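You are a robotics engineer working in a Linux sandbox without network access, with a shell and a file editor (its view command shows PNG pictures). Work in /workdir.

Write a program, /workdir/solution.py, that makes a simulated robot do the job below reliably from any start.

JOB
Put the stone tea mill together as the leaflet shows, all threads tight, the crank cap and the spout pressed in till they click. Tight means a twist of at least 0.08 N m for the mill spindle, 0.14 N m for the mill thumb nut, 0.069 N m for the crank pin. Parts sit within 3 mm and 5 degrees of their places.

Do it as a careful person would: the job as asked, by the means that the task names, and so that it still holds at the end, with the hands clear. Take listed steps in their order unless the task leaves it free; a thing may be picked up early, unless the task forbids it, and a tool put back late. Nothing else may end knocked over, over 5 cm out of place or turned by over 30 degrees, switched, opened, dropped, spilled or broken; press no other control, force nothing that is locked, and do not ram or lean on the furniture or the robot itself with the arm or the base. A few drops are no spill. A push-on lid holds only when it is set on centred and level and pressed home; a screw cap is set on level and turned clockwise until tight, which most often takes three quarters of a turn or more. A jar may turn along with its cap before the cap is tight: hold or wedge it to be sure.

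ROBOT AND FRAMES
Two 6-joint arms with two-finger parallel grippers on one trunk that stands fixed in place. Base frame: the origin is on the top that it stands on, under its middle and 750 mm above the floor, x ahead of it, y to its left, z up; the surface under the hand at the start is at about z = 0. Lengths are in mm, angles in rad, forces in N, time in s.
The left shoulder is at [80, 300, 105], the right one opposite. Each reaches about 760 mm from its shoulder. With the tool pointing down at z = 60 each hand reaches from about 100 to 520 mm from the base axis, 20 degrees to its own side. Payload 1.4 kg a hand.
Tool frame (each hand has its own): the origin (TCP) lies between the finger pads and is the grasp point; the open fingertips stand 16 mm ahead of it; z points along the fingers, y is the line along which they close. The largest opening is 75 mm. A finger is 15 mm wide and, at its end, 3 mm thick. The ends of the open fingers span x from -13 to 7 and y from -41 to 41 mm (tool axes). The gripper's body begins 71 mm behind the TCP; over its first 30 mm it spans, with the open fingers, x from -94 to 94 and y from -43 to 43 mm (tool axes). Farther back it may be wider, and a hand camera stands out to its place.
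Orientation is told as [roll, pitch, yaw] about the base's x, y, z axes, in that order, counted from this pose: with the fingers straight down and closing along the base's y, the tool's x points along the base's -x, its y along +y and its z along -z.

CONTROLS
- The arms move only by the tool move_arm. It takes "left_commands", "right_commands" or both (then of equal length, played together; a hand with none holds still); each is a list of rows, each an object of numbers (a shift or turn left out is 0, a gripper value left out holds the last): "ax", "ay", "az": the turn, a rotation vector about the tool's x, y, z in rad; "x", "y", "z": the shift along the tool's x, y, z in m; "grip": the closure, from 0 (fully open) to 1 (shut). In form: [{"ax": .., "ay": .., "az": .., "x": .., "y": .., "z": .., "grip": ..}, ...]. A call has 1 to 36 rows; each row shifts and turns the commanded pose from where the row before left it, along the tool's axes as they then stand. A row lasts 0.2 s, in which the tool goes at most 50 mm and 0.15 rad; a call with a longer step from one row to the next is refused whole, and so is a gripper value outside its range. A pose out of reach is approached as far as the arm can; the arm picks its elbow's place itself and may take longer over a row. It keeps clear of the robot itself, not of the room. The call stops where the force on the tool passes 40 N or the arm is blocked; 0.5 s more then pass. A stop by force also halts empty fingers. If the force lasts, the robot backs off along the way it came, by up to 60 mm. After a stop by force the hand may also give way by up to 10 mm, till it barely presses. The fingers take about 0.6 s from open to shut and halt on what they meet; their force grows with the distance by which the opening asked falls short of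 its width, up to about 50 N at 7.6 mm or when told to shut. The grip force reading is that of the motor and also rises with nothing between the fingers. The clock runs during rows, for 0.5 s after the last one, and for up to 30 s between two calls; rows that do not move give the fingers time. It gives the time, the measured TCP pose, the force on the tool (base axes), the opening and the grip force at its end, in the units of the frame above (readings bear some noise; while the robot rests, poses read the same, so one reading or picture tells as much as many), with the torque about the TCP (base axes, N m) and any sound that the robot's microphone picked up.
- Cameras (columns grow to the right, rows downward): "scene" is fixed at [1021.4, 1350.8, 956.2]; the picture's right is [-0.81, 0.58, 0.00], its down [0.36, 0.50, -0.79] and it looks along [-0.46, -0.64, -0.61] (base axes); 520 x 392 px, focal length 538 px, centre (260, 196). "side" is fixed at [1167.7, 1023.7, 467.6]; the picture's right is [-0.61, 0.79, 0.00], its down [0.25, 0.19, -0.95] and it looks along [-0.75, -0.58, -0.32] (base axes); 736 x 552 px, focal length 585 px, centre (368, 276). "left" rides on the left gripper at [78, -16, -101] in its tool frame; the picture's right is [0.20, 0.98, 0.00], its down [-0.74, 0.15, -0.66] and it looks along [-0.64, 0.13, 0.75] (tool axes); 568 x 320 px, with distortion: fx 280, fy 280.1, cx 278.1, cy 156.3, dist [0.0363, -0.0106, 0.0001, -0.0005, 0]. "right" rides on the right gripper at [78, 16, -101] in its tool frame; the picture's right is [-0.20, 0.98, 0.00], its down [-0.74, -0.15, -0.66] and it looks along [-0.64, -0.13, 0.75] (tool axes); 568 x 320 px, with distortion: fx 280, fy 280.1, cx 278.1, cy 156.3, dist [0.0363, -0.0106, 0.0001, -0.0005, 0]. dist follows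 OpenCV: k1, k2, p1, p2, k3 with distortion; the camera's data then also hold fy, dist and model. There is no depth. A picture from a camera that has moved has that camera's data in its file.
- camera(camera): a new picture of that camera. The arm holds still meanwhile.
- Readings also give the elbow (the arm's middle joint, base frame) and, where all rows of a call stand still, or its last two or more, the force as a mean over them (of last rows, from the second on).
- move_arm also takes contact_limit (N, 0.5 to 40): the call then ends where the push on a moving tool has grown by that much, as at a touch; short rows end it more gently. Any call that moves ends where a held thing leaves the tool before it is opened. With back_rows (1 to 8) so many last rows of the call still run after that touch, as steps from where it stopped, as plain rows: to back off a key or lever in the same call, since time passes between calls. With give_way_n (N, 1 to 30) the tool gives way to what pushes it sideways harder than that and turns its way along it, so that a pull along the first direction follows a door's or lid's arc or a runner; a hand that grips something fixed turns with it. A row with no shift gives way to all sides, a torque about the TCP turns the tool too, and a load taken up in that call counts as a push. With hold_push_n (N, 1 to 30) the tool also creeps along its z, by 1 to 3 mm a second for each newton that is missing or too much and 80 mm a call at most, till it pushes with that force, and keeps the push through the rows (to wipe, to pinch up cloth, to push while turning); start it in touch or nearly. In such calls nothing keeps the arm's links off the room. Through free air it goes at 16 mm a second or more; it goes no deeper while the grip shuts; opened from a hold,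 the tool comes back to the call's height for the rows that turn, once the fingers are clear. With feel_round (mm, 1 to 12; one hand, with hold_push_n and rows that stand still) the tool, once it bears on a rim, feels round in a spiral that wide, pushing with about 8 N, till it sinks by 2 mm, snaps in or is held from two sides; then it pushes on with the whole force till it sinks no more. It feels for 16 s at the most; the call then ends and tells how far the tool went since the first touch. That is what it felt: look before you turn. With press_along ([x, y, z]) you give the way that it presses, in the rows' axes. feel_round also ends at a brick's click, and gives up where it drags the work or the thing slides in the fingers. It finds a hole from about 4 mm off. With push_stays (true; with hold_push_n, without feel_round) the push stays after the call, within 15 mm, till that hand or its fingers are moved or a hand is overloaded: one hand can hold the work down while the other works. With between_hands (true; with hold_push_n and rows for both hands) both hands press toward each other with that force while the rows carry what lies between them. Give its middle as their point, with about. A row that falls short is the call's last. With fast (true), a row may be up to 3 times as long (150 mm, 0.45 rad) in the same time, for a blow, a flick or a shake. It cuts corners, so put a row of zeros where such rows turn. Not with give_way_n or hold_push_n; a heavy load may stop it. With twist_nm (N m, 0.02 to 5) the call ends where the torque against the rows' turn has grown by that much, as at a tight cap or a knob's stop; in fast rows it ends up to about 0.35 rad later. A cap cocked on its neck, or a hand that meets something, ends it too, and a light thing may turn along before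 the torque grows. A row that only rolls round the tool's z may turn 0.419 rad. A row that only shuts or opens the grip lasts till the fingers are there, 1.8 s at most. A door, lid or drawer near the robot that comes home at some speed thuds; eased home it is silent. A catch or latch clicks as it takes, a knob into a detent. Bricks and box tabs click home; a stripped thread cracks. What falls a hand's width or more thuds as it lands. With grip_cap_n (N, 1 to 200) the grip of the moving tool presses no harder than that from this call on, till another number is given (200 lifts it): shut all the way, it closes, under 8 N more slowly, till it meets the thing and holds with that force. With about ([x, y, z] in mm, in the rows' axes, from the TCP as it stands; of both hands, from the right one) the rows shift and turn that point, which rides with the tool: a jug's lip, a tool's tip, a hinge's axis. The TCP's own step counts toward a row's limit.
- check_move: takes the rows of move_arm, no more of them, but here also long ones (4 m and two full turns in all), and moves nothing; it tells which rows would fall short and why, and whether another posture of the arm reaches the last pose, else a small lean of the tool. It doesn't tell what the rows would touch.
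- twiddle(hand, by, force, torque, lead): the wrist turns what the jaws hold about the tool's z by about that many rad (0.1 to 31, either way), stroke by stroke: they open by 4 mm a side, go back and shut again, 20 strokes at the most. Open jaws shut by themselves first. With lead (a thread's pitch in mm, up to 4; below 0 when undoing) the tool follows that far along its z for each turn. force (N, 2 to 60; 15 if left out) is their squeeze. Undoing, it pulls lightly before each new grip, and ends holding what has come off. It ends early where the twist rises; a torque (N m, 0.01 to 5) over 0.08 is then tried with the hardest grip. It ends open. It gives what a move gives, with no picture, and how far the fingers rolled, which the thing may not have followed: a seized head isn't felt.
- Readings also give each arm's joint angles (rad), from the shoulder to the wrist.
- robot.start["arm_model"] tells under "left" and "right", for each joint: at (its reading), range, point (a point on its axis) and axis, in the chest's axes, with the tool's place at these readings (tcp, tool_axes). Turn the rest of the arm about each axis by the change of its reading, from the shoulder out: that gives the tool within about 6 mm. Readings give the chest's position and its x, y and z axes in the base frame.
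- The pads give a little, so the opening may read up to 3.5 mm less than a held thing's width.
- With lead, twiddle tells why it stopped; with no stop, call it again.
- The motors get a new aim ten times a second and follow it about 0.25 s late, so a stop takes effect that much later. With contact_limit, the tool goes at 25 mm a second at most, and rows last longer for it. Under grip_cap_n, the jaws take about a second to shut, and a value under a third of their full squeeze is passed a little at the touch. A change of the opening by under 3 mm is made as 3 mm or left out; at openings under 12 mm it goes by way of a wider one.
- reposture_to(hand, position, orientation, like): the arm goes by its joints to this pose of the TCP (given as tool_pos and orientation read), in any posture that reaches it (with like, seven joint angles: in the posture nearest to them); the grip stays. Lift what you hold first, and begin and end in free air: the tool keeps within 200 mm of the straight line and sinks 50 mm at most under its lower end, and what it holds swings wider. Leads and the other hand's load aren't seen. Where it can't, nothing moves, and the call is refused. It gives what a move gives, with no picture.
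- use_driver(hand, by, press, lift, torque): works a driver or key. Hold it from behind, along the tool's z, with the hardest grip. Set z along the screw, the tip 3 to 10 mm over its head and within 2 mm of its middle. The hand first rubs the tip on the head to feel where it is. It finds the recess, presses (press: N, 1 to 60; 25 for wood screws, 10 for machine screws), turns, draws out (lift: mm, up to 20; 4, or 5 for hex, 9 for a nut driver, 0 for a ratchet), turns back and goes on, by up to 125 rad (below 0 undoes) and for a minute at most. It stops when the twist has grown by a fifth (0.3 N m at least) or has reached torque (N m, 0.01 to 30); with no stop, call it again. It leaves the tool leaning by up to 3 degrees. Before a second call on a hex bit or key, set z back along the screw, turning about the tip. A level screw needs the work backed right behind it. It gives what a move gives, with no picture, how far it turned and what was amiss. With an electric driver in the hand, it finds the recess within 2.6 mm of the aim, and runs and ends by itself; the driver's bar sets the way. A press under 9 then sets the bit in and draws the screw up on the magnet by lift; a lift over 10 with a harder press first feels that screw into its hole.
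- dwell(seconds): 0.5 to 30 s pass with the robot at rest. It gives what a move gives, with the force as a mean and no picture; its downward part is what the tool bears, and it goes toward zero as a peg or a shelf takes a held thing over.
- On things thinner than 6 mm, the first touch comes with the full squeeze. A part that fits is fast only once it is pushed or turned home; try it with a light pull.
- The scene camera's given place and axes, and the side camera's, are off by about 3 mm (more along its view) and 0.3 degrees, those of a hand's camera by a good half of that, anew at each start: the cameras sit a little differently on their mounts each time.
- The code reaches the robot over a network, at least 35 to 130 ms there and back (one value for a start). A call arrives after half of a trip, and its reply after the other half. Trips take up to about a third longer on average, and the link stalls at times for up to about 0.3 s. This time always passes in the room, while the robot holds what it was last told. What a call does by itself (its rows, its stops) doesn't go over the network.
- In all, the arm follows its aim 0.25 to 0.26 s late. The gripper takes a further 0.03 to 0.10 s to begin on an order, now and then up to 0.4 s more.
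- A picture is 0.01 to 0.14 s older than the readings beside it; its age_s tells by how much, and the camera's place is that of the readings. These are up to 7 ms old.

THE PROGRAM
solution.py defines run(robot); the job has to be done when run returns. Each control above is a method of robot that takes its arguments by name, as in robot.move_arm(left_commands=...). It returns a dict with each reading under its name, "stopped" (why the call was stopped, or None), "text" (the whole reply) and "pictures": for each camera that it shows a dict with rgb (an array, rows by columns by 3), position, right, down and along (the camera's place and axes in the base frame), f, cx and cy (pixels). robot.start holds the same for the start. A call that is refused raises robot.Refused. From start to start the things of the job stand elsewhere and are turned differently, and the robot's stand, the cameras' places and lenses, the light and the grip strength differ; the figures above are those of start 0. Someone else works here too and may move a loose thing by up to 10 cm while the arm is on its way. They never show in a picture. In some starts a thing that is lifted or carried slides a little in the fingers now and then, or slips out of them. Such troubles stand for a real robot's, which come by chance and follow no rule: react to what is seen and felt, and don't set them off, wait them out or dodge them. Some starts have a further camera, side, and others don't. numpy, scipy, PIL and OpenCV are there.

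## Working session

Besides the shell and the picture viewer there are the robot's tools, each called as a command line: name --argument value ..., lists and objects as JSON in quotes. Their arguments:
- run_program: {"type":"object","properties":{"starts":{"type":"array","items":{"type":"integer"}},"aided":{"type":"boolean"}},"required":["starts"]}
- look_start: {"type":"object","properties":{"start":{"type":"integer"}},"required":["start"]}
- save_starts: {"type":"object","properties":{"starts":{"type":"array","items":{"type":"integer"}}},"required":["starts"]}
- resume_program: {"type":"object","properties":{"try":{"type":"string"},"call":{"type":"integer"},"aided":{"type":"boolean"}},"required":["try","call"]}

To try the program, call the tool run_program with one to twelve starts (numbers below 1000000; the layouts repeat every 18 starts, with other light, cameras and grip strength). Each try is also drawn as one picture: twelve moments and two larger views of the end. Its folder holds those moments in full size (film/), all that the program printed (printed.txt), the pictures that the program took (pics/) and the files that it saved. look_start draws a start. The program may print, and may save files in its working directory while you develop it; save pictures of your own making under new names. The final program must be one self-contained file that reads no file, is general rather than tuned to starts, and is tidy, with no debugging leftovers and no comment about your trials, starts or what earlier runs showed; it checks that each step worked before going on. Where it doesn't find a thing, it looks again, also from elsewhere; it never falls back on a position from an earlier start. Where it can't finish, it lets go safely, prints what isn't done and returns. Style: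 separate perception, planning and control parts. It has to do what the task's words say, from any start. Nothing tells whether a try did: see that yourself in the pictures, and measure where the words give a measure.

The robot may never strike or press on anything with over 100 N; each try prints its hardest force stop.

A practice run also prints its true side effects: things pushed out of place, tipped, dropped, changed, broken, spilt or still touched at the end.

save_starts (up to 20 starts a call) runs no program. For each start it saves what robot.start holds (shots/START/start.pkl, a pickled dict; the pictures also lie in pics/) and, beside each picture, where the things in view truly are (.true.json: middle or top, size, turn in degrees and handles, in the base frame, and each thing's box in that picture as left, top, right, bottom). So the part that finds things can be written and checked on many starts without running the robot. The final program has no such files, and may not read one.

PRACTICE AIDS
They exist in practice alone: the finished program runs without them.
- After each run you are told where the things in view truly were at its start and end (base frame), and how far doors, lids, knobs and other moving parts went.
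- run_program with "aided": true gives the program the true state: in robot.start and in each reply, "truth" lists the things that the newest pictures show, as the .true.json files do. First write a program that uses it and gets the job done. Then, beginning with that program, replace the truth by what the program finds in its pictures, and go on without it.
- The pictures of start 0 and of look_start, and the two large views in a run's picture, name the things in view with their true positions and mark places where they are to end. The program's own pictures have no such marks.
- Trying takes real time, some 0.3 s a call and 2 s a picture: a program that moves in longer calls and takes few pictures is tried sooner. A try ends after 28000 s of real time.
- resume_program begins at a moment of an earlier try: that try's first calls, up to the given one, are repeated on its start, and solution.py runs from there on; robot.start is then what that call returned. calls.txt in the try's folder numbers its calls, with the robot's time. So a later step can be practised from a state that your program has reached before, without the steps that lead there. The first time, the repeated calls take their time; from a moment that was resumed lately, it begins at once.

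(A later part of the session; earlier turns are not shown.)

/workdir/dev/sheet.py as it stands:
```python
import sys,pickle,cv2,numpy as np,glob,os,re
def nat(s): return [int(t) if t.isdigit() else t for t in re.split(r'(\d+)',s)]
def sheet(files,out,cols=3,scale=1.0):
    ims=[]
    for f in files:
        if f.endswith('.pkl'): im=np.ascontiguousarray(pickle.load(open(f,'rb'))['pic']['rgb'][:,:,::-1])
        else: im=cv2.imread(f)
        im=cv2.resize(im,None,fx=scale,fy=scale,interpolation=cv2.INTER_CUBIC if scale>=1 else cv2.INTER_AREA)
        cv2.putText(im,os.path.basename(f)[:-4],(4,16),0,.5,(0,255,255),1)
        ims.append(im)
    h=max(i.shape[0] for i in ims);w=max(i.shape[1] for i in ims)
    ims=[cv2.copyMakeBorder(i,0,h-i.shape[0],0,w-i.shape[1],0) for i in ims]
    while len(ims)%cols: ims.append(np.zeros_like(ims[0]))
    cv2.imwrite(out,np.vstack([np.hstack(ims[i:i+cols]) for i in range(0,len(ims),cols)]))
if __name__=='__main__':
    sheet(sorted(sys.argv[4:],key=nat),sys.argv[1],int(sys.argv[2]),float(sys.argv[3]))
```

```bash
cd /workdir; grep -h "TROUBLE\|in recover" runs/019_start7[2-79]/log.txt runs/019_start8*/log.txt | cut -c1-170; awk '/^ ?55[5-9] |^ ?56[0-9] |^ ?57[0-9] |^ ?58[0-5] |TROUBLE crank cap|DOUBT/' runs/019_start73/log.txt | cut -c1-230 | head -70
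```

```text
TROUBLE crank cap | the crank cap lies otherwise than planned | call 566 in inner.bring.pick.reach_for
TROUBLE crank cap | the crank cap isn't where it was | call 570 in inner.bring.pick.reach_for.look
TROUBLE powder sieve | the powder sieve doesn't go on the powder bowl | call 789 in inner.bring.set_on
TROUBLE bamboo spout | the right arm stopped in row 6 (right hand): the held thing left the tool; the commanded pose is now the measu | call 854 in inner.bring.set_on.tra
TROUBLE powder sieve | the powder sieve isn't where it was | call 740 in inner.bring.pick.reach_for.look
TROUBLE runner stone | the left arm stopped in row 5 (left hand): the held thing left the tool; the commanded pose is now the measure | call 216 in inner.bring.set_on.tra
TROUBLE runner stone | the left arm stopped in row 10 (left hand): the held thing left the tool; the commanded pose is now the measur | call 231 in inner.bring.pick.lift
TROUBLE bamboo spout | the bamboo spout isn't where it was | call 849 in inner.bring.pick.reach_for.look
TROUBLE powder sieve | the powder sieve isn't where it was | call 666 in inner.bring.pick.reach_for.look
TROUBLE copper hopper | the copper hopper isn't where it was | call 624 in inner.bring.pick.reach_for.look
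 555  966.8 r settle.slide         n1  p(339,41,221) lag(1.5,-2.1,-3.0) F(-0,-1,-1) Tz-0.02 g23.1/35 rel(0.6,-0.4,46.4)(-0.6,0.4)  
 556  967.5 r settle.slide         n1  p(339,41,223) lag(1.4,-2.2,-0.7) F(-1,-0,-2) Tz-0.02 g23.1/35 rel(-0.1,-0.1,48.7)(-0.3,0.3)  
 557  969.1 r lower.slide          n5  p(339,42,209) lag(1.4,-1.0,-2.5) F(2,2,2) Tz0.04 g23.1/36 rel(-0.7,-0.3,34.0)(-0.9,0.6)  
 558  970.2 r set_on.go            n3  p(340,41,197) lag(2.4,-1.2,-2.8) F(1,1,0) Tz-0.02 g23.1/35 rel(0.0,0.8,22.6)(0.0,0.1)  
 559  971.4 r set_on.go            n3  p(339,41,188) lag(2.5,-1.2,-1.0) F(1,1,1) Tz0.00 g23.1/35 rel(-0.5,0.2,13.2)(0.5,-0.3)  
 560  972.5 r lower.slide          n3  p(339,41,174) lag(2.3,-1.1,2.7) F(2,1,3) Tz0.04 g23.1/35 rel(-0.6,0.2,-0.4)(0.8,-0.6)  
 561  973.5 r let_go.open          n1  p(338,40,171) lag(1.7,-1.8,-0.7) F(-0,1,-0) Tz0.00 g38.1/0  
 562  974.8 r let_go.go            n4  p(323,17,208) lag(2.5,-1.1,-3.7) F(-1,-1,-1) Tz-0.02 g38.1/0  
 563        look bring.look       cam(-0.4,0.5,0.0) nut=0.83 cup=0.77 leaflet=1.00 cup=0.62 
 563        need crank=0.71 guesses 6 moved (0.0,0.1,0.0) 0.5deg
 563        need grip=0.84 guesses 0 moved (0.0,0.7,-0.7) 0.3deg
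 565  979.5 r reach_for.travel     n15 p(175,60,85) lag(0.9,-4.0,-1.4) F(1,0,0) Tz0.01 g44.1/0  
 566        look reach_for.look   cam(0.1,-0.3,0.0) base=0.67 board=1.00 crank=0.40 bowl=0.94 sieve=0.80 cup=1.00 
 566        need cap=0.66 guesses 1 moved (17.8,7.6,0.0) 0.0deg
TROUBLE crank cap | the crank cap lies otherwise than planned | call 566 in inner.bring.pick.reach_for
 567  981.2 r recover.pause        n3  p(176,60,84) lag(1.3,-4.0,-1.5) F(0,1,0) Tz0.01 g44.1/0  
 569  984.0 r reach_for.travel     n9  p(172,79,84) lag(1.4,-4.6,-1.7) F(0,-1,-1) Tz0.05 g44.1/0  
 570        look reach_for.look   cam(0.2,0.1,0.1) base=0.76 board=1.00 crank=0.88 sieve=0.75 cup=1.00 cup=0.53 
 570        need cap=0.02 guesses 1 moved (0.0,0.0,0.0) 0.0deg
        DOUBT crank cap
        DOUBT peg board
TROUBLE crank cap | the crank cap isn't where it was | call 570 in inner.bring.pick.reach_for.look
 571  985.5 r recover.pause        n3  p(172,80,85) lag(0.9,-4.3,-1.5) F(0,-2,-1) Tz0.01 g44.1/0  
 572  986.3 r let_go.open          n1  p(172,80,85) lag(0.9,-4.3,-1.5) F(-0,-1,-1) Tz-0.02 g44.1/0  
 573  987.6 r let_go.go            n4  p(152,58,122) lag(1.3,-4.7,-5.4) F(0,1,-0) Tz0.02 g44.1/0  
 575  992.9 r look_out.travel      n15 p(113,8,323) lag(0.5,-1.2,-4.4) F(-1,-1,-3) Tz0.06 g74.9/0  
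 576        scan base!0.99(319,-33) board!1.11(252,144) hopper!0.79(508,-213) lid!1.03(443,-339) bowl!0.85(77,123) sieve!0.81(171,262) spout!0.75(180,-129) cup!1.04(205,453) leaflet!0.93(666,-125) cup!1.04(214,693) cpu2.2
 578  999.5 r reach_for.travel     n17 p(236,89,90) lag(0.7,-2.5,3.7) F(2,-0,-0) Tz-0.01 g45.1/0  
 579        look reach_for.look   cam(0.3,-0.1,0.3) base=0.67 board=1.00 crank=0.47 sieve=0.71 cup=0.95 
 579        need cap=0.98 guesses 0 moved (-0.0,0.2,-0.0) 0.0deg
 580 1001.1 r reach_for.go         n3  p(240,112,45) lag(0.0,-5.2,-1.2) F(1,0,1) Tz0.02 g45.1/0  
 581        look reach_for.look   cam(0.5,-0.0,-0.1) base=0.74 board=0.99 sieve=0.87 
 581        need cap=0.99 guesses 0 moved (-0.1,0.2,-0.1) 0.0deg
 582 1002.0 r reach_for.go         n1  p(244,125,33) lag(-0.2,-6.5,-2.2) F(-0,-2,-1) Tz0.06 g45.1/0  
 583 1002.8 r reach_for.go         n1  p(245,130,31) lag(-0.2,-5.6,-0.5) F(-1,-1,0) Tz0.00 g45.1/0  
 584 1003.6 r settle.slide         n1  p(246,132,30) lag(0.5,-3.5,0.3) F(-0,-0,1) Tz0.01 g45.1/0  
 585 1004.3 r settle.slide         n1  p(246,132,29) lag(0.9,-1.5,-0.3) F(1,0,0) Tz-0.03 g45.1/0  
```

```bash
cd /workdir; awk '/^ ?77[0-9] |^ ?78[0-9] |^ ?79[0-9] |^ ?80[0-3] |TROUBLE powder/' runs/019_start73/log.txt | cut -c1-200 | head -70
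```

```text
 770 1224.5 r settle.slide         n1  p(306,-163,68) lag(-2.5,1.5,-7.0) F(-2,-0,-2) Tz0.02 g56.7/22 rel(1.2,-1.9,10.4)(-0.6,1.3)  
 771 1225.3 r settle.slide         n1  p(307,-163,68) lag(-3.7,0.8,-7.1) F(-0,-1,-0) Tz0.03 g56.7/23 rel(0.9,-1.2,10.2)(-0.8,1.2)  
 772        look set_on.look      cam(0.3,-0.3,0.1) base=0.68 board=0.92 bowl=0.49 cup=0.88 leaflet=1.00 cup=0.75 
 772        need sieve=0.66 guesses 12 moved (0.0,0.0,0.1) 0.3deg
 773 1227.9 r line_up.go           n1  p(309,-161,69) lag(-1.1,0.8,-5.0) F(0,0,1) Tz-0.03 g56.7/22 rel(-1.1,1.2,11.1)(-0.2,0.3)  
 774 1228.7 r settle.slide         n1  p(306,-161,68) lag(-1.8,1.3,-6.1) F(1,0,0) Tz0.00 g56.7/22 rel(-1.2,-2.2,9.9)(-0.3,0.4)  
 775 1229.4 r settle.slide         n1  p(306,-161,68) lag(-2.1,1.3,-6.0) F(0,0,-1) Tz0.00 g56.7/22 rel(-0.9,-1.6,10.0)(-0.3,0.4)  
 776 1231.0 r lower.slide          n5  p(309,-160,62) lag(0.7,2.4,0.2) F(1,-0,2) Tz0.02 g56.7/22 rel(-2.3,1.5,4.0)(0.3,-0.8)  
 777 1231.7 r line_up.go           n1  p(306,-163,63) lag(-1.1,1.5,-6.4) F(-1,0,-2) Tz-0.02 g56.7/22 rel(1.1,-2.0,5.4)(-0.3,0.2)  
 778 1232.5 r settle.slide         n1  p(305,-163,69) lag(-3.4,0.7,-7.3) F(1,0,-1) Tz0.00 g56.7/22 rel(1.0,-2.6,11.2)(-0.6,0.8)  
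 779 1233.2 r settle.slide         n1  p(308,-162,70) lag(-3.7,0.9,-6.1) F(-1,0,-0) Tz0.02 g56.7/22 rel(-0.2,-0.2,12.4)(-0.5,0.7)  
 780        look set_on.look      cam(0.0,0.2,-0.0) base=0.72 board=0.85 bowl=0.44 cup=0.84 leaflet=1.00 cup=0.80 
 780        need sieve=0.60 guesses 16 moved (0.8,1.4,-0.3) 2.6deg
 781 1235.7 r line_up.go           n1  p(306,-164,68) lag(-3.1,1.9,-5.5) F(-1,-1,-2) Tz-0.02 g56.7/22 rel(0.8,-1.0,9.5)(0.7,-0.2)  
 782 1236.4 r settle.slide         n1  p(306,-166,67) lag(-3.3,1.6,-6.2) F(1,1,-1) Tz0.01 g56.7/22 rel(2.9,-1.8,8.8)(0.5,0.0)  
 783 1237.8 r lower.slide          n4  p(308,-164,64) lag(-0.4,2.9,1.2) F(-2,-0,2) Tz-0.02 g56.7/22 rel(1.4,1.3,5.3)(0.9,-0.8)  
 784 1238.5 r line_up.go           n1  p(305,-165,64) lag(-2.3,0.8,-5.1) F(1,-1,1) Tz0.02 g56.7/22 rel(2.2,-2.1,5.8)(-0.3,0.6)  
 785 1239.3 r settle.slide         n1  p(307,-163,70) lag(-3.0,0.5,-5.7) F(-1,0,-1) Tz0.04 g56.7/22 rel(0.4,-0.7,11.3)(-0.4,0.7)  
 786        look set_on.look      cam(0.3,-0.4,0.2) base=0.70 board=0.84 bowl=0.38 cup=0.79 leaflet=1.00 cup=0.95 
 786        need sieve=0.57 guesses 16 moved (-0.4,-0.6,0.3) 2.9deg
 787 1242.3 r line_up.go           n1  p(310,-160,68) lag(-1.5,0.9,-4.3) F(0,0,1) Tz-0.01 g56.7/22 rel(-3.1,2.6,10.5)(-0.8,0.4)  
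 788 1243.0 r settle.slide         n1  p(309,-160,68) lag(-1.7,1.3,-5.1) F(0,0,0) Tz-0.02 g56.7/22 rel(-3.1,1.3,9.7)(-0.7,0.3)  
 789 1244.4 r lower.slide          n4  p(311,-156,63) lag(0.1,4.6,2.5) F(-1,-1,2) Tz0.04 g56.7/22 rel(-6.9,3.3,5.5)(0.6,-0.9)  
TROUBLE powder sieve | the powder sieve doesn't go on the powder bowl | call 789 in inner.bring.set_on
 790 1245.5 r recover.pause        n3  p(311,-156,63) lag(-0.0,4.6,2.4) F(-1,0,2) Tz0.03 g56.7/22 rel(-6.9,3.2,5.4)(0.6,-0.9)  
 791 1247.1 r recover.lift         n5  p(307,-158,68) lag(-4.0,2.3,-9.3) F(1,-0,-2) Tz-0.01 g56.7/22 rel(-4.2,-1.2,9.7)(-0.3,0.4)  
 792 1247.9 r lift.go              n1  p(310,-156,83) lag(-4.2,2.3,-9.0) F(-2,1,-2) Tz0.02 g56.7/22 rel(-6.8,2.4,25.5)(0.5,-0.8)  
 794 1250.8 r set_on.travel        n11 p(308,-162,77) lag(-3.2,1.7,-5.6) F(0,1,-1) Tz-0.03 g56.7/21 rel(-1.6,-3.6,19.1)(-0.6,0.1)  
 795        look set_on.look      cam(-0.0,-0.2,0.0) board=0.97 spout=0.89 leaflet=1.00 
 795        need sieve=0.71 guesses 8 moved (0.0,-0.0,-0.1) 0.0deg
 795        need base=0.86 guesses 0 moved (0.4,0.4,0.0) 0.0deg
 795        look set_on.look      cam(-0.0,-0.1,0.1) bowl=0.61 
 796 1252.7 r line_up.go           n1  p(312,-163,72) lag(-2.5,2.0,-3.9) F(1,0,-0) Tz-0.02 g56.7/22 rel(-1.3,0.8,14.1)(0.2,-0.1)  
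 797 1253.4 r settle.slide         n1  p(312,-164,70) lag(-2.1,1.7,-5.4) F(-2,1,-0) Tz-0.04 g56.7/21 rel(0.2,0.3,12.7)(0.2,-0.1)  
 798        look set_on.look      cam(-0.3,0.1,-0.2) base=0.81 board=1.00 bowl=0.48 spout=0.84 leaflet=1.00 
 798        need sieve=0.69 guesses 7 moved (0.0,0.1,-0.0) 0.1deg
 799 1255.5 r line_up.go           n1  p(311,-164,68) lag(-2.5,0.7,-4.4) F(1,-0,1) Tz0.02 g56.7/21 rel(0.3,-0.5,10.0)(0.2,-0.1)  
 800 1256.9 r lower.slide          n4  p(310,-162,61) lag(-3.7,3.2,0.8) F(-1,-1,3) Tz0.00 g56.7/22 rel(-2.2,-1.9,3.4)(0.7,0.3)  
 801 1257.6 r line_up.go           n1  p(311,-164,63) lag(-4.5,3.4,-5.8) F(-1,1,-1) Tz-0.02 g56.7/22 rel(-0.2,-0.9,5.6)(0.2,0.2)  
 802 1258.4 r settle.slide         n1  p(312,-164,69) lag(-3.7,3.5,-6.3) F(-2,0,0) Tz-0.02 g56.7/21 rel(-0.1,0.7,11.5)(0.1,0.3)  
 803        look set_on.look      cam(0.2,-0.0,0.1) base=0.85 board=1.00 bowl=0.50 spout=0.82 leaflet=1.00 
 803        need sieve=0.58 guesses 15 moved (-0.0,0.1,0.0) 0.1deg
```

```bash
cd /workdir; awk '/^ ?74[0-9] |^ ?75[0-9] |^ ?76[0-9] |^ ?80[4-9] |^ ?81[0-9] |^ ?82[0-5] /' runs/019_start73/log.txt | cut -c1-170 | head -110; ls runs/019_start73/v | tail -42 | tr '\n' ' '
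```

```text
 740 1196.8 r lower.slide          n4  p(310,-159,62) lag(0.1,3.6,0.9) F(-1,0,2) Tz0.05 g56.7/23 rel(-2.7,2.2,4.5)(1.1,-0.5)  
 741 1197.6 r line_up.go           n1  p(306,-163,62) lag(-1.5,2.6,-6.8) F(-0,-0,-1) Tz0.02 g57.0/22 rel(1.3,-2.0,4.5)(-0.5,0.8)  
 742 1198.4 r settle.slide         n1  p(307,-162,70) lag(-2.2,1.6,-6.6) F(0,0,-2) Tz0.04 g56.7/22 rel(1.2,-0.7,12.1)(-0.9,0.8)  
 743        look set_on.look      cam(0.2,-0.2,0.0) base=0.69 board=0.92 bowl=0.43 cup=0.90 leaflet=1.00 cup=0.85 
 743        need sieve=0.77 guesses 6 moved (-0.0,-0.0,0.0) 0.0deg
 744 1200.4 r line_up.go           n1  p(310,-162,69) lag(-0.1,1.2,-4.0) F(1,0,1) Tz-0.03 g56.7/22 rel(-0.1,2.1,11.8)(0.1,-0.2)  
 745 1201.1 r settle.slide         n1  p(307,-162,66) lag(-1.2,1.1,-4.7) F(2,0,1) Tz0.00 g56.7/22 rel(0.2,-1.2,8.3)(-0.1,-0.1)  
 746 1201.9 r settle.slide         n1  p(307,-162,66) lag(-1.6,1.1,-4.5) F(1,-0,-1) Tz0.00 g56.7/23 rel(-0.1,-0.5,8.5)(0.0,-0.2)  
 747 1203.2 r lower.slide          n4  p(310,-161,61) lag(0.9,2.1,1.4) F(-1,-0,3) Tz-0.04 g57.0/22 rel(-1.3,2.2,3.7)(0.5,-1.1)  
 748 1204.2 r line_up.go           n1  p(305,-162,62) lag(-1.5,2.0,-6.0) F(-2,-1,-2) Tz-0.03 g56.7/22 rel(0.3,-2.6,4.8)(-0.2,0.5)  
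 749 1204.9 r settle.slide         n1  p(308,-162,69) lag(-1.7,1.0,-6.7) F(0,0,-1) Tz0.03 g56.7/23 rel(0.8,-0.3,11.4)(-0.3,0.9)  
 750        look set_on.look      cam(0.1,0.4,-0.1) base=0.71 board=0.88 bowl=0.39 cup=0.73 leaflet=1.00 cup=0.80 
 750        need sieve=0.77 guesses 6 moved (0.0,0.0,-0.0) 0.0deg
 751 1207.0 r line_up.go           n1  p(308,-162,69) lag(-0.8,1.9,-4.9) F(2,0,1) Tz-0.02 g56.7/22 rel(0.3,0.0,10.9)(-0.3,0.5)  
 752 1207.7 r settle.slide         n1  p(308,-163,69) lag(-0.4,1.5,-4.3) F(0,0,-0) Tz-0.02 g56.7/23 rel(1.6,-0.2,11.5)(-0.0,0.2)  
 753 1208.5 r settle.slide         n1  p(306,-164,66) lag(-1.3,0.6,-5.1) F(0,0,0) Tz-0.01 g56.7/22 rel(2.3,-1.8,8.3)(-0.1,0.5)  
 754 1209.2 r settle.slide         n1  p(307,-163,66) lag(-1.7,0.8,-5.1) F(0,-0,-0) Tz-0.01 g56.7/22 rel(1.2,-1.1,8.2)(-0.1,0.3)  
 755 1210.6 r lower.slide          n4  p(310,-161,62) lag(1.0,3.2,1.3) F(0,0,2) Tz-0.01 g56.7/23 rel(-1.6,1.7,4.3)(0.7,-0.5)  
 756 1211.3 r line_up.go           n1  p(306,-162,62) lag(-0.8,2.8,-6.5) F(0,-1,-2) Tz0.02 g56.7/23 rel(0.6,-2.0,4.3)(-0.2,0.3)  
 757 1212.1 r settle.slide         n1  p(307,-162,69) lag(-1.8,2.0,-7.2) F(-1,0,-1) Tz0.02 g56.7/22 rel(0.9,-1.1,11.3)(-0.5,0.6)  
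 758        look set_on.look      cam(0.3,-0.2,0.1) base=0.72 board=0.96 bowl=0.47 cup=0.79 leaflet=1.00 cup=0.80 
 758        need sieve=0.77 guesses 6 moved (0.0,0.1,0.0) 0.1deg
 759 1214.3 r line_up.go           n1  p(310,-160,70) lag(-0.9,1.7,-3.8) F(0,-1,1) Tz0.00 g56.7/22 rel(-1.3,1.9,12.4)(-0.3,-0.2)  
 760 1215.1 r settle.slide         n1  p(308,-161,66) lag(-1.2,1.6,-4.0) F(2,0,1) Tz-0.03 g56.7/22 rel(-1.1,0.3,8.7)(-0.4,0.0)  
 761 1216.5 r lower.slide          n4  p(311,-159,62) lag(1.6,3.1,2.3) F(-2,-2,3) Tz-0.07 g56.7/22 rel(-2.9,3.4,4.1)(0.3,-1.1)  
 762 1217.3 r line_up.go           n1  p(306,-162,62) lag(0.4,2.9,-5.4) F(-0,0,-2) Tz-0.04 g56.7/22 rel(0.5,-1.5,4.5)(-0.7,0.4)  
 763 1218.0 r settle.slide         n1  p(305,-163,66) lag(-2.7,1.7,-9.3) F(0,0,-2) Tz-0.02 g56.7/21 rel(1.4,-3.5,8.3)(-1.0,1.3)  
 764 1218.8 r settle.slide         n1  p(308,-162,73) lag(-2.5,1.6,-6.6) F(-1,0,-1) Tz-0.03 g56.7/22 rel(-0.0,0.3,14.6)(-0.8,0.9)  
 765 1219.5 r settle.slide         n1  p(309,-162,71) lag(-2.1,1.6,-5.4) F(-0,0,1) Tz-0.02 g56.7/22 rel(-0.0,0.4,13.3)(-0.8,1.0)  
 766        look set_on.look      cam(0.0,0.3,0.1) base=0.66 board=0.88 bowl=0.46 cup=0.80 leaflet=1.00 cup=0.65 
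 766        need sieve=0.72 guesses 8 moved (0.1,0.2,0.0) 0.3deg
 767 1221.6 r line_up.go           n1  p(309,-162,67) lag(-2.0,1.7,-5.0) F(1,-0,1) Tz-0.04 g56.7/23 rel(0.4,1.5,9.4)(0.2,0.5)  
 768 1223.0 r lower.slide          n4  p(312,-160,63) lag(0.6,4.1,2.4) F(-1,-0,2) Tz0.01 g56.7/22 rel(-2.4,4.3,5.2)(1.1,-0.8)  
 769 1223.8 r line_up.go           n1  p(306,-164,62) lag(-0.8,2.5,-5.4) F(1,1,0) Tz0.03 g56.7/22 rel(1.7,-1.7,4.5)(-0.2,0.7)  
 804 1261.1 r line_up.go           n1  p(314,-164,69) lag(-1.6,2.2,-4.9) F(2,-0,0) Tz0.00 g56.7/22 rel(0.5,2.4,10.7)(-0.2,-0.0)  
 805 1261.9 r settle.slide         n1  p(311,-164,68) lag(-1.3,1.7,-6.0) F(1,-0,0) Tz0.04 g56.7/22 rel(0.5,0.2,9.6)(-0.3,-0.1)  
 806 1263.2 r lower.slide          n4  p(310,-162,62) lag(-2.7,3.9,0.2) F(2,-1,3) Tz0.05 g56.7/22 rel(-1.6,-1.3,4.1)(0.2,-0.3)  
 807 1264.0 r line_up.go           n1  p(308,-164,63) lag(-5.6,4.1,-6.6) F(-0,0,-2) Tz-0.01 g56.7/22 rel(-0.0,-3.0,5.2)(-0.0,0.1)  
 808 1264.7 r settle.slide         n1  p(312,-164,73) lag(-4.6,4.2,-3.9) F(-2,1,-0) Tz0.03 g56.7/22 rel(-0.1,0.9,14.7)(-0.3,-0.0)  
 809 1265.5 r settle.slide         n1  p(313,-164,72) lag(-2.8,4.1,-2.1) F(0,-0,-0) Tz0.00 g56.7/22 rel(-0.1,1.9,13.8)(-0.3,-0.1)  
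 810 1266.2 r settle.slide         n1  p(311,-163,70) lag(-2.7,4.6,-3.6) F(2,0,0) Tz0.04 g56.7/22 rel(-0.4,-0.0,12.3)(-0.4,0.1)  
 811        look set_on.look      cam(0.2,-0.4,-0.0) base=0.86 board=1.00 bowl=0.50 spout=0.82 leaflet=1.00 
 811        need sieve=0.50 guesses 19 moved (0.1,1.2,0.3) 1.1deg
 812 1268.6 r line_up.go           n1  p(311,-166,66) lag(-2.3,3.2,-4.6) F(1,-0,0) Tz0.02 g56.7/21 rel(1.8,-0.1,7.7)(-0.3,-0.1)  
 813 1270.0 r lower.slide          n4  p(313,-165,63) lag(-0.5,4.3,3.1) F(-1,-2,5) Tz-0.01 g56.7/21 rel(0.4,1.8,5.6)(0.3,-0.6)  
 814 1270.7 r line_up.go           n1  p(313,-166,64) lag(0.7,3.2,-3.0) F(-2,-0,0) Tz-0.04 g56.7/21 rel(0.8,1.6,6.0)(0.3,-0.8)  
 815 1271.5 r settle.slide         n1  p(308,-166,65) lag(-2.4,1.9,-8.3) F(0,-0,-2) Tz0.01 g56.7/21 rel(1.7,-3.5,6.8)(-0.2,0.3)  
 816 1272.2 r settle.slide         n1  p(311,-164,72) lag(-2.7,2.3,-6.1) F(-0,0,-0) Tz0.07 g56.7/22 rel(-0.4,-0.3,14.0)(-0.2,0.0)  
 817        look set_on.look      cam(0.1,-0.6,0.3) base=0.85 board=1.00 bowl=0.55 spout=0.84 leaflet=1.00 
 817        need sieve=0.57 guesses 16 moved (-0.2,-1.7,-2.4) 8.2deg
 818 1274.9 r line_up.go           n2  p(311,-163,70) lag(-2.8,1.5,-4.5) F(1,1,0) Tz0.01 g56.7/21 rel(-2.0,-0.4,10.7)(-0.6,0.4)  
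 819 1276.5 r lower.slide          n5  p(310,-163,61) lag(-4.0,1.9,-0.3) F(0,-1,5) Tz0.01 g56.7/22 rel(-2.6,-1.6,2.4)(0.1,0.6)  
 820 1277.4 r lower.slide          n2  p(310,-161,60) lag(-3.6,3.9,5.2) F(-2,-2,6) Tz0.02 g56.7/21 rel(-4.9,-1.3,1.7)(1.0,0.6)  
 821 1278.4 r let_go.open          n1  p(312,-161,57) lag(-1.9,3.4,1.7) F(1,-1,2) Tz0.02 g71.8/0  
 822 1279.7 r let_go.go            n4  p(308,-203,80) lag(-2.6,1.7,-5.2) F(-2,1,-0) Tz-0.05 g71.8/0  
 823        look bring.look       cam(0.0,-0.3,-0.3) base=0.79 board=1.00 stone=0.80 hopper=0.93 bowl=0.48 spout=0.54 cup=0.74 leaflet=1.00 
 823        need sieve=0.78 guesses 1 moved (0.1,0.5,-1.2) 0.9deg
 825 1289.7 r reach_for.travel     n16 p(168,-151,85) lag(-0.6,1.5,-2.3) F(1,1,0) Tz0.04 g47.6/0  
0702.jpg 0705.jpg 0709.jpg 0715.jpg 0718.jpg 0720.jpg 0728.jpg 0732.jpg 0735.jpg 0743.jpg 0750.jpg 0758.jpg 0766.jpg 0772.jpg 0780.jpg 0786.jpg 0795.jpg 0798.jpg 0803.jpg 0811.jpg 0817.jpg 0823.jpg 0826.jpg 0828.jpg 0834.jpg 0837.jpg 0844.jpg 0846.jpg 0852.jpg 0860.jpg 0863.jpg 0866.jpg 0869.jpg 0871.jpg 0879.jpg 0882.jpg 0887.jpg 0895.jpg 0898.jpg 0908.jpg 0911.jpg 0914.jpg 
```

```bash
cd /workdir; awk '/===== 9/,/^ 740 /' runs/019_start73/log.txt | cut -c1-170 | tail -62; python3 dev/sheet.py tmp/s73.png 2 0.75 runs/019_start73/v/{0705,0709,0715,0732,0743,0823}.jpg
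```

```text
 694        look reach_for.look   cam(0.9,-0.2,-0.0) board=1.00 sieve=0.91 
 694        need bowl=0.93 guesses 0 moved (0.2,-0.0,0.0) 0.0deg
 695 1138.7 r reach_for.go         n3  p(81,107,57) lag(4.4,-4.0,1.4) F(0,1,1) Tz0.04 g74.9/0  
 696        look reach_for.look   cam(0.7,-0.1,-0.0) board=1.00 sieve=0.93 
 696        need bowl=0.87 guesses 0 moved (0.0,0.0,0.0) 0.0deg
 697 1139.9 r reach_for.go         n2  p(77,116,38) lag(2.8,-3.8,0.4) F(0,-0,0) Tz0.02 g74.9/0  
 698 1140.7 r reach_for.go         n1  p(78,118,33) lag(1.9,-3.5,0.0) F(0,-0,0) Tz0.00 g74.9/0  
 699 1142.2 r pick.close           n1  p(78,118,32) lag(2.3,-3.2,-1.1) F(-1,0,1) Tz-0.01 g56.0/28  
 700 1143.8 r pick.lift            n5  p(77,117,42) lag(1.9,-5.3,-7.4) F(0,-1,-1) Tz0.01 g56.0/28  
 701 1144.8 r lift.go              n2  p(79,118,71) lag(2.7,-5.6,-8.9) F(1,2,-1) Tz-0.04 g56.0/28  
 702        look pick.look        cam(-0.6,-0.1,-0.5) board=1.00 sieve=0.84 
 702        need bowl=0.85 guesses 0 moved (-0.7,0.8,0.2) 0.2deg
 704 1152.4 r set_on.travel        n32 p(309,-159,110) lag(-1.8,1.6,2.4) F(0,-1,0) Tz0.03 g56.0/28 rel(-2.3,-1.8,66.9)(1.0,-0.0)  
 705        look set_on.look      cam(0.3,-0.2,0.2) board=1.00 sieve=0.67 cup=1.00 leaflet=1.00 
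 705        need bowl=0.78 guesses 8 moved (-0.2,-0.2,0.0) 0.2deg
 705        need base=0.83 guesses 0 moved (-0.3,0.7,-0.0) 0.0deg
 705        look set_on.look      cam(-0.0,0.0,0.1) stone=1.00 
 706 1154.4 r line_up.go           n1  p(311,-160,104) lag(-1.5,1.5,3.2) F(1,0,1) Tz-0.03 g56.0/28 rel(-0.5,-0.0,60.8)(0.2,0.2)  
 707 1155.6 r line_up.go           n3  p(310,-159,55) lag(-2.2,2.8,3.9) F(1,0,1) Tz0.00 g56.0/28 rel(-1.1,-1.6,12.0)(0.2,0.1)  
 708 1156.3 r settle.slide         n1  p(310,-160,54) lag(-3.1,2.9,2.1) F(-2,-2,0) Tz-0.01 g56.0/28 rel(-0.1,-1.0,10.3)(0.0,0.2)  
 709        look set_on.look      cam(0.2,0.7,0.1) base=0.88 board=1.00 sieve=0.66 spout=0.82 leaflet=1.00 
 709        need bowl=0.78 guesses 8 moved (-0.0,0.0,-0.0) 0.0deg
 710 1157.9 r line_up.go           n1  p(311,-160,52) lag(-3.0,3.1,2.1) F(0,-0,0) Tz-0.01 g56.0/29 rel(-0.3,0.2,8.8)(-0.2,0.2)  
 711 1159.3 r lower.slide          n4  p(311,-160,44) lag(-3.1,3.2,5.0) F(0,-1,2) Tz-0.01 g56.0/28 rel(-0.2,-0.0,0.3)(-0.1,0.0)  
 712 1160.0 r lower.slide          n1  p(311,-159,44) lag(-3.4,3.7,9.0) F(-0,-0,7) Tz0.05 g56.0/29 rel(-0.7,-0.3,-0.0)(-0.0,-0.0)  
 713 1161.0 r let_go.open          n1  p(310,-161,37) lag(-4.4,2.1,2.4) F(-1,-1,1) Tz0.01 g72.1/0  
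 714 1162.3 r let_go.go            n4  p(305,-181,78) lag(-3.3,2.4,-1.9) F(-2,1,-2) Tz-0.03 g72.1/0  
 715        look bring.look       cam(-0.0,0.4,0.0) base=0.82 board=1.00 sieve=0.71 spout=0.85 leaflet=1.00 
 715        need bowl=0.88 guesses 0 moved (-0.1,-0.4,0.7) 0.3deg
DONE powder bowl call 715 t 1162 in mill (124.0,0.0,12.0) yaw 0
SAVED s9 call 715 t 1162.3
===== 10 powder sieve
        plan transfer right cost 0.8 stop False cpu0.2
 717 1169.1 r reach_for.travel     n25 p(199,214,86) lag(0.1,0.6,13.9) F(-2,-3,-1) Tz0.05 g74.9/0  
 718        look reach_for.look   cam(1.5,-0.1,-0.2) cup=0.86 
 718        need sieve=0.79 guesses 1 moved (0.2,-0.2,-0.0) 0.0deg
 719 1170.6 r reach_for.go         n3  p(183,240,37) lag(0.5,-0.7,-4.2) F(-1,-4,-1) Tz0.04 g74.9/0  
 720        look reach_for.look   cam(0.5,-0.2,0.3) board=1.00 cup=1.00 
 720        need sieve=0.76 guesses 1 moved (-0.5,0.4,-0.0) 0.0deg
 721 1171.6 r reach_for.go         n1  p(174,254,28) lag(-0.7,-0.6,-3.6) F(1,0,-0) Tz0.02 g74.9/0  
 722 1172.3 r reach_for.go         n1  p(173,259,26) lag(-0.7,1.4,-1.0) F(2,1,1) Tz0.05 g74.9/0  
 723 1173.1 r settle.slide         n1  p(174,258,21) lag(-0.5,2.3,-2.9) F(1,4,1) Tz0.01 g74.9/0  
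 724 1173.8 r settle.slide         n1  p(173,255,18) lag(-1.0,0.9,-7.8) F(1,2,-0) Tz0.03 g74.9/0  
 725 1175.6 r pick.close           n1  p(172,255,19) lag(-1.6,0.4,-7.4) F(-1,1,0) Tz0.04 g56.7/22  
 726 1177.2 r pick.lift            n5  p(172,255,29) lag(-1.5,0.3,-13.3) F(-0,-0,-0) Tz-0.01 g56.7/22  
 727 1178.4 r lift.go              n2  p(173,255,62) lag(-1.0,0.8,-9.8) F(2,6,0) Tz-0.03 g56.7/22  
 728        look pick.look        cam(0.2,-0.5,-0.6) cup=1.00 
 728        need sieve=0.76 guesses 6 moved (-0.9,-0.5,0.2) 0.3deg
 731 1188.1 r set_on.travel        n38 p(306,-161,78) lag(-1.9,0.0,-4.8) F(1,0,0) Tz0.02 g57.0/22 rel(-0.3,-1.9,20.8)(-0.2,0.0)  
 732        look set_on.look      cam(0.0,-0.1,0.2) board=0.77 cup=0.73 leaflet=1.00 cup=0.79 
 732        need sieve=0.64 guesses 12 moved (-0.4,-0.3,-0.4) 1.1deg
 732        need base=0.71 guesses 1 moved (-0.3,-0.2,0.0) 0.1deg
 732        look set_on.look      cam(0.0,-0.0,-0.0) stone=0.80 bowl=0.71 
 733 1190.6 r line_up.go           n1  p(309,-160,71) lag(-0.3,0.8,-3.5) F(0,-0,0) Tz0.01 g57.0/22 rel(-1.3,1.5,13.0)(-0.2,-0.3)  
 734 1191.4 r settle.slide         n1  p(308,-161,69) lag(-0.2,1.2,-5.2) F(1,-0,-0) Tz-0.01 g57.0/22 rel(-0.3,-0.0,11.4)(-0.2,0.0)  
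 735        look set_on.look      cam(0.1,0.4,-0.1) base=0.69 board=0.73 bowl=0.59 cup=0.82 leaflet=1.00 cup=0.80 
 735        need sieve=0.74 guesses 5 moved (-0.1,-0.1,0.0) 0.1deg
 736 1193.2 r line_up.go           n1  p(307,-161,68) lag(-0.6,1.8,-3.9) F(2,0,1) Tz0.03 g57.0/22 rel(-0.9,-0.6,10.4)(0.1,0.1)  
 737 1194.0 r settle.slide         n1  p(307,-162,67) lag(-1.4,1.8,-5.0) F(-0,-0,-0) Tz-0.03 g57.0/22 rel(0.1,-0.9,9.3)(0.1,0.2)  
 738 1194.7 r settle.slide         n1  p(307,-162,67) lag(-2.1,1.2,-5.0) F(0,-0,-0) Tz0.02 g57.0/23 rel(0.5,-0.7,9.4)(0.2,0.2)  
 739 1195.5 r settle.slide         n1  p(308,-162,66) lag(-2.1,1.1,-5.7) F(-1,-0,-1) Tz-0.03 g57.0/23 rel(0.2,-0.0,8.7)(0.1,0.3)  
 740 1196.8 r lower.slide          n4  p(310,-159,62) lag(0.1,3.6,0.9) F(-1,0,2) Tz0.05 g56.7/23 rel(-2.7,2.2,4.5)(1.1,-0.5)  
```

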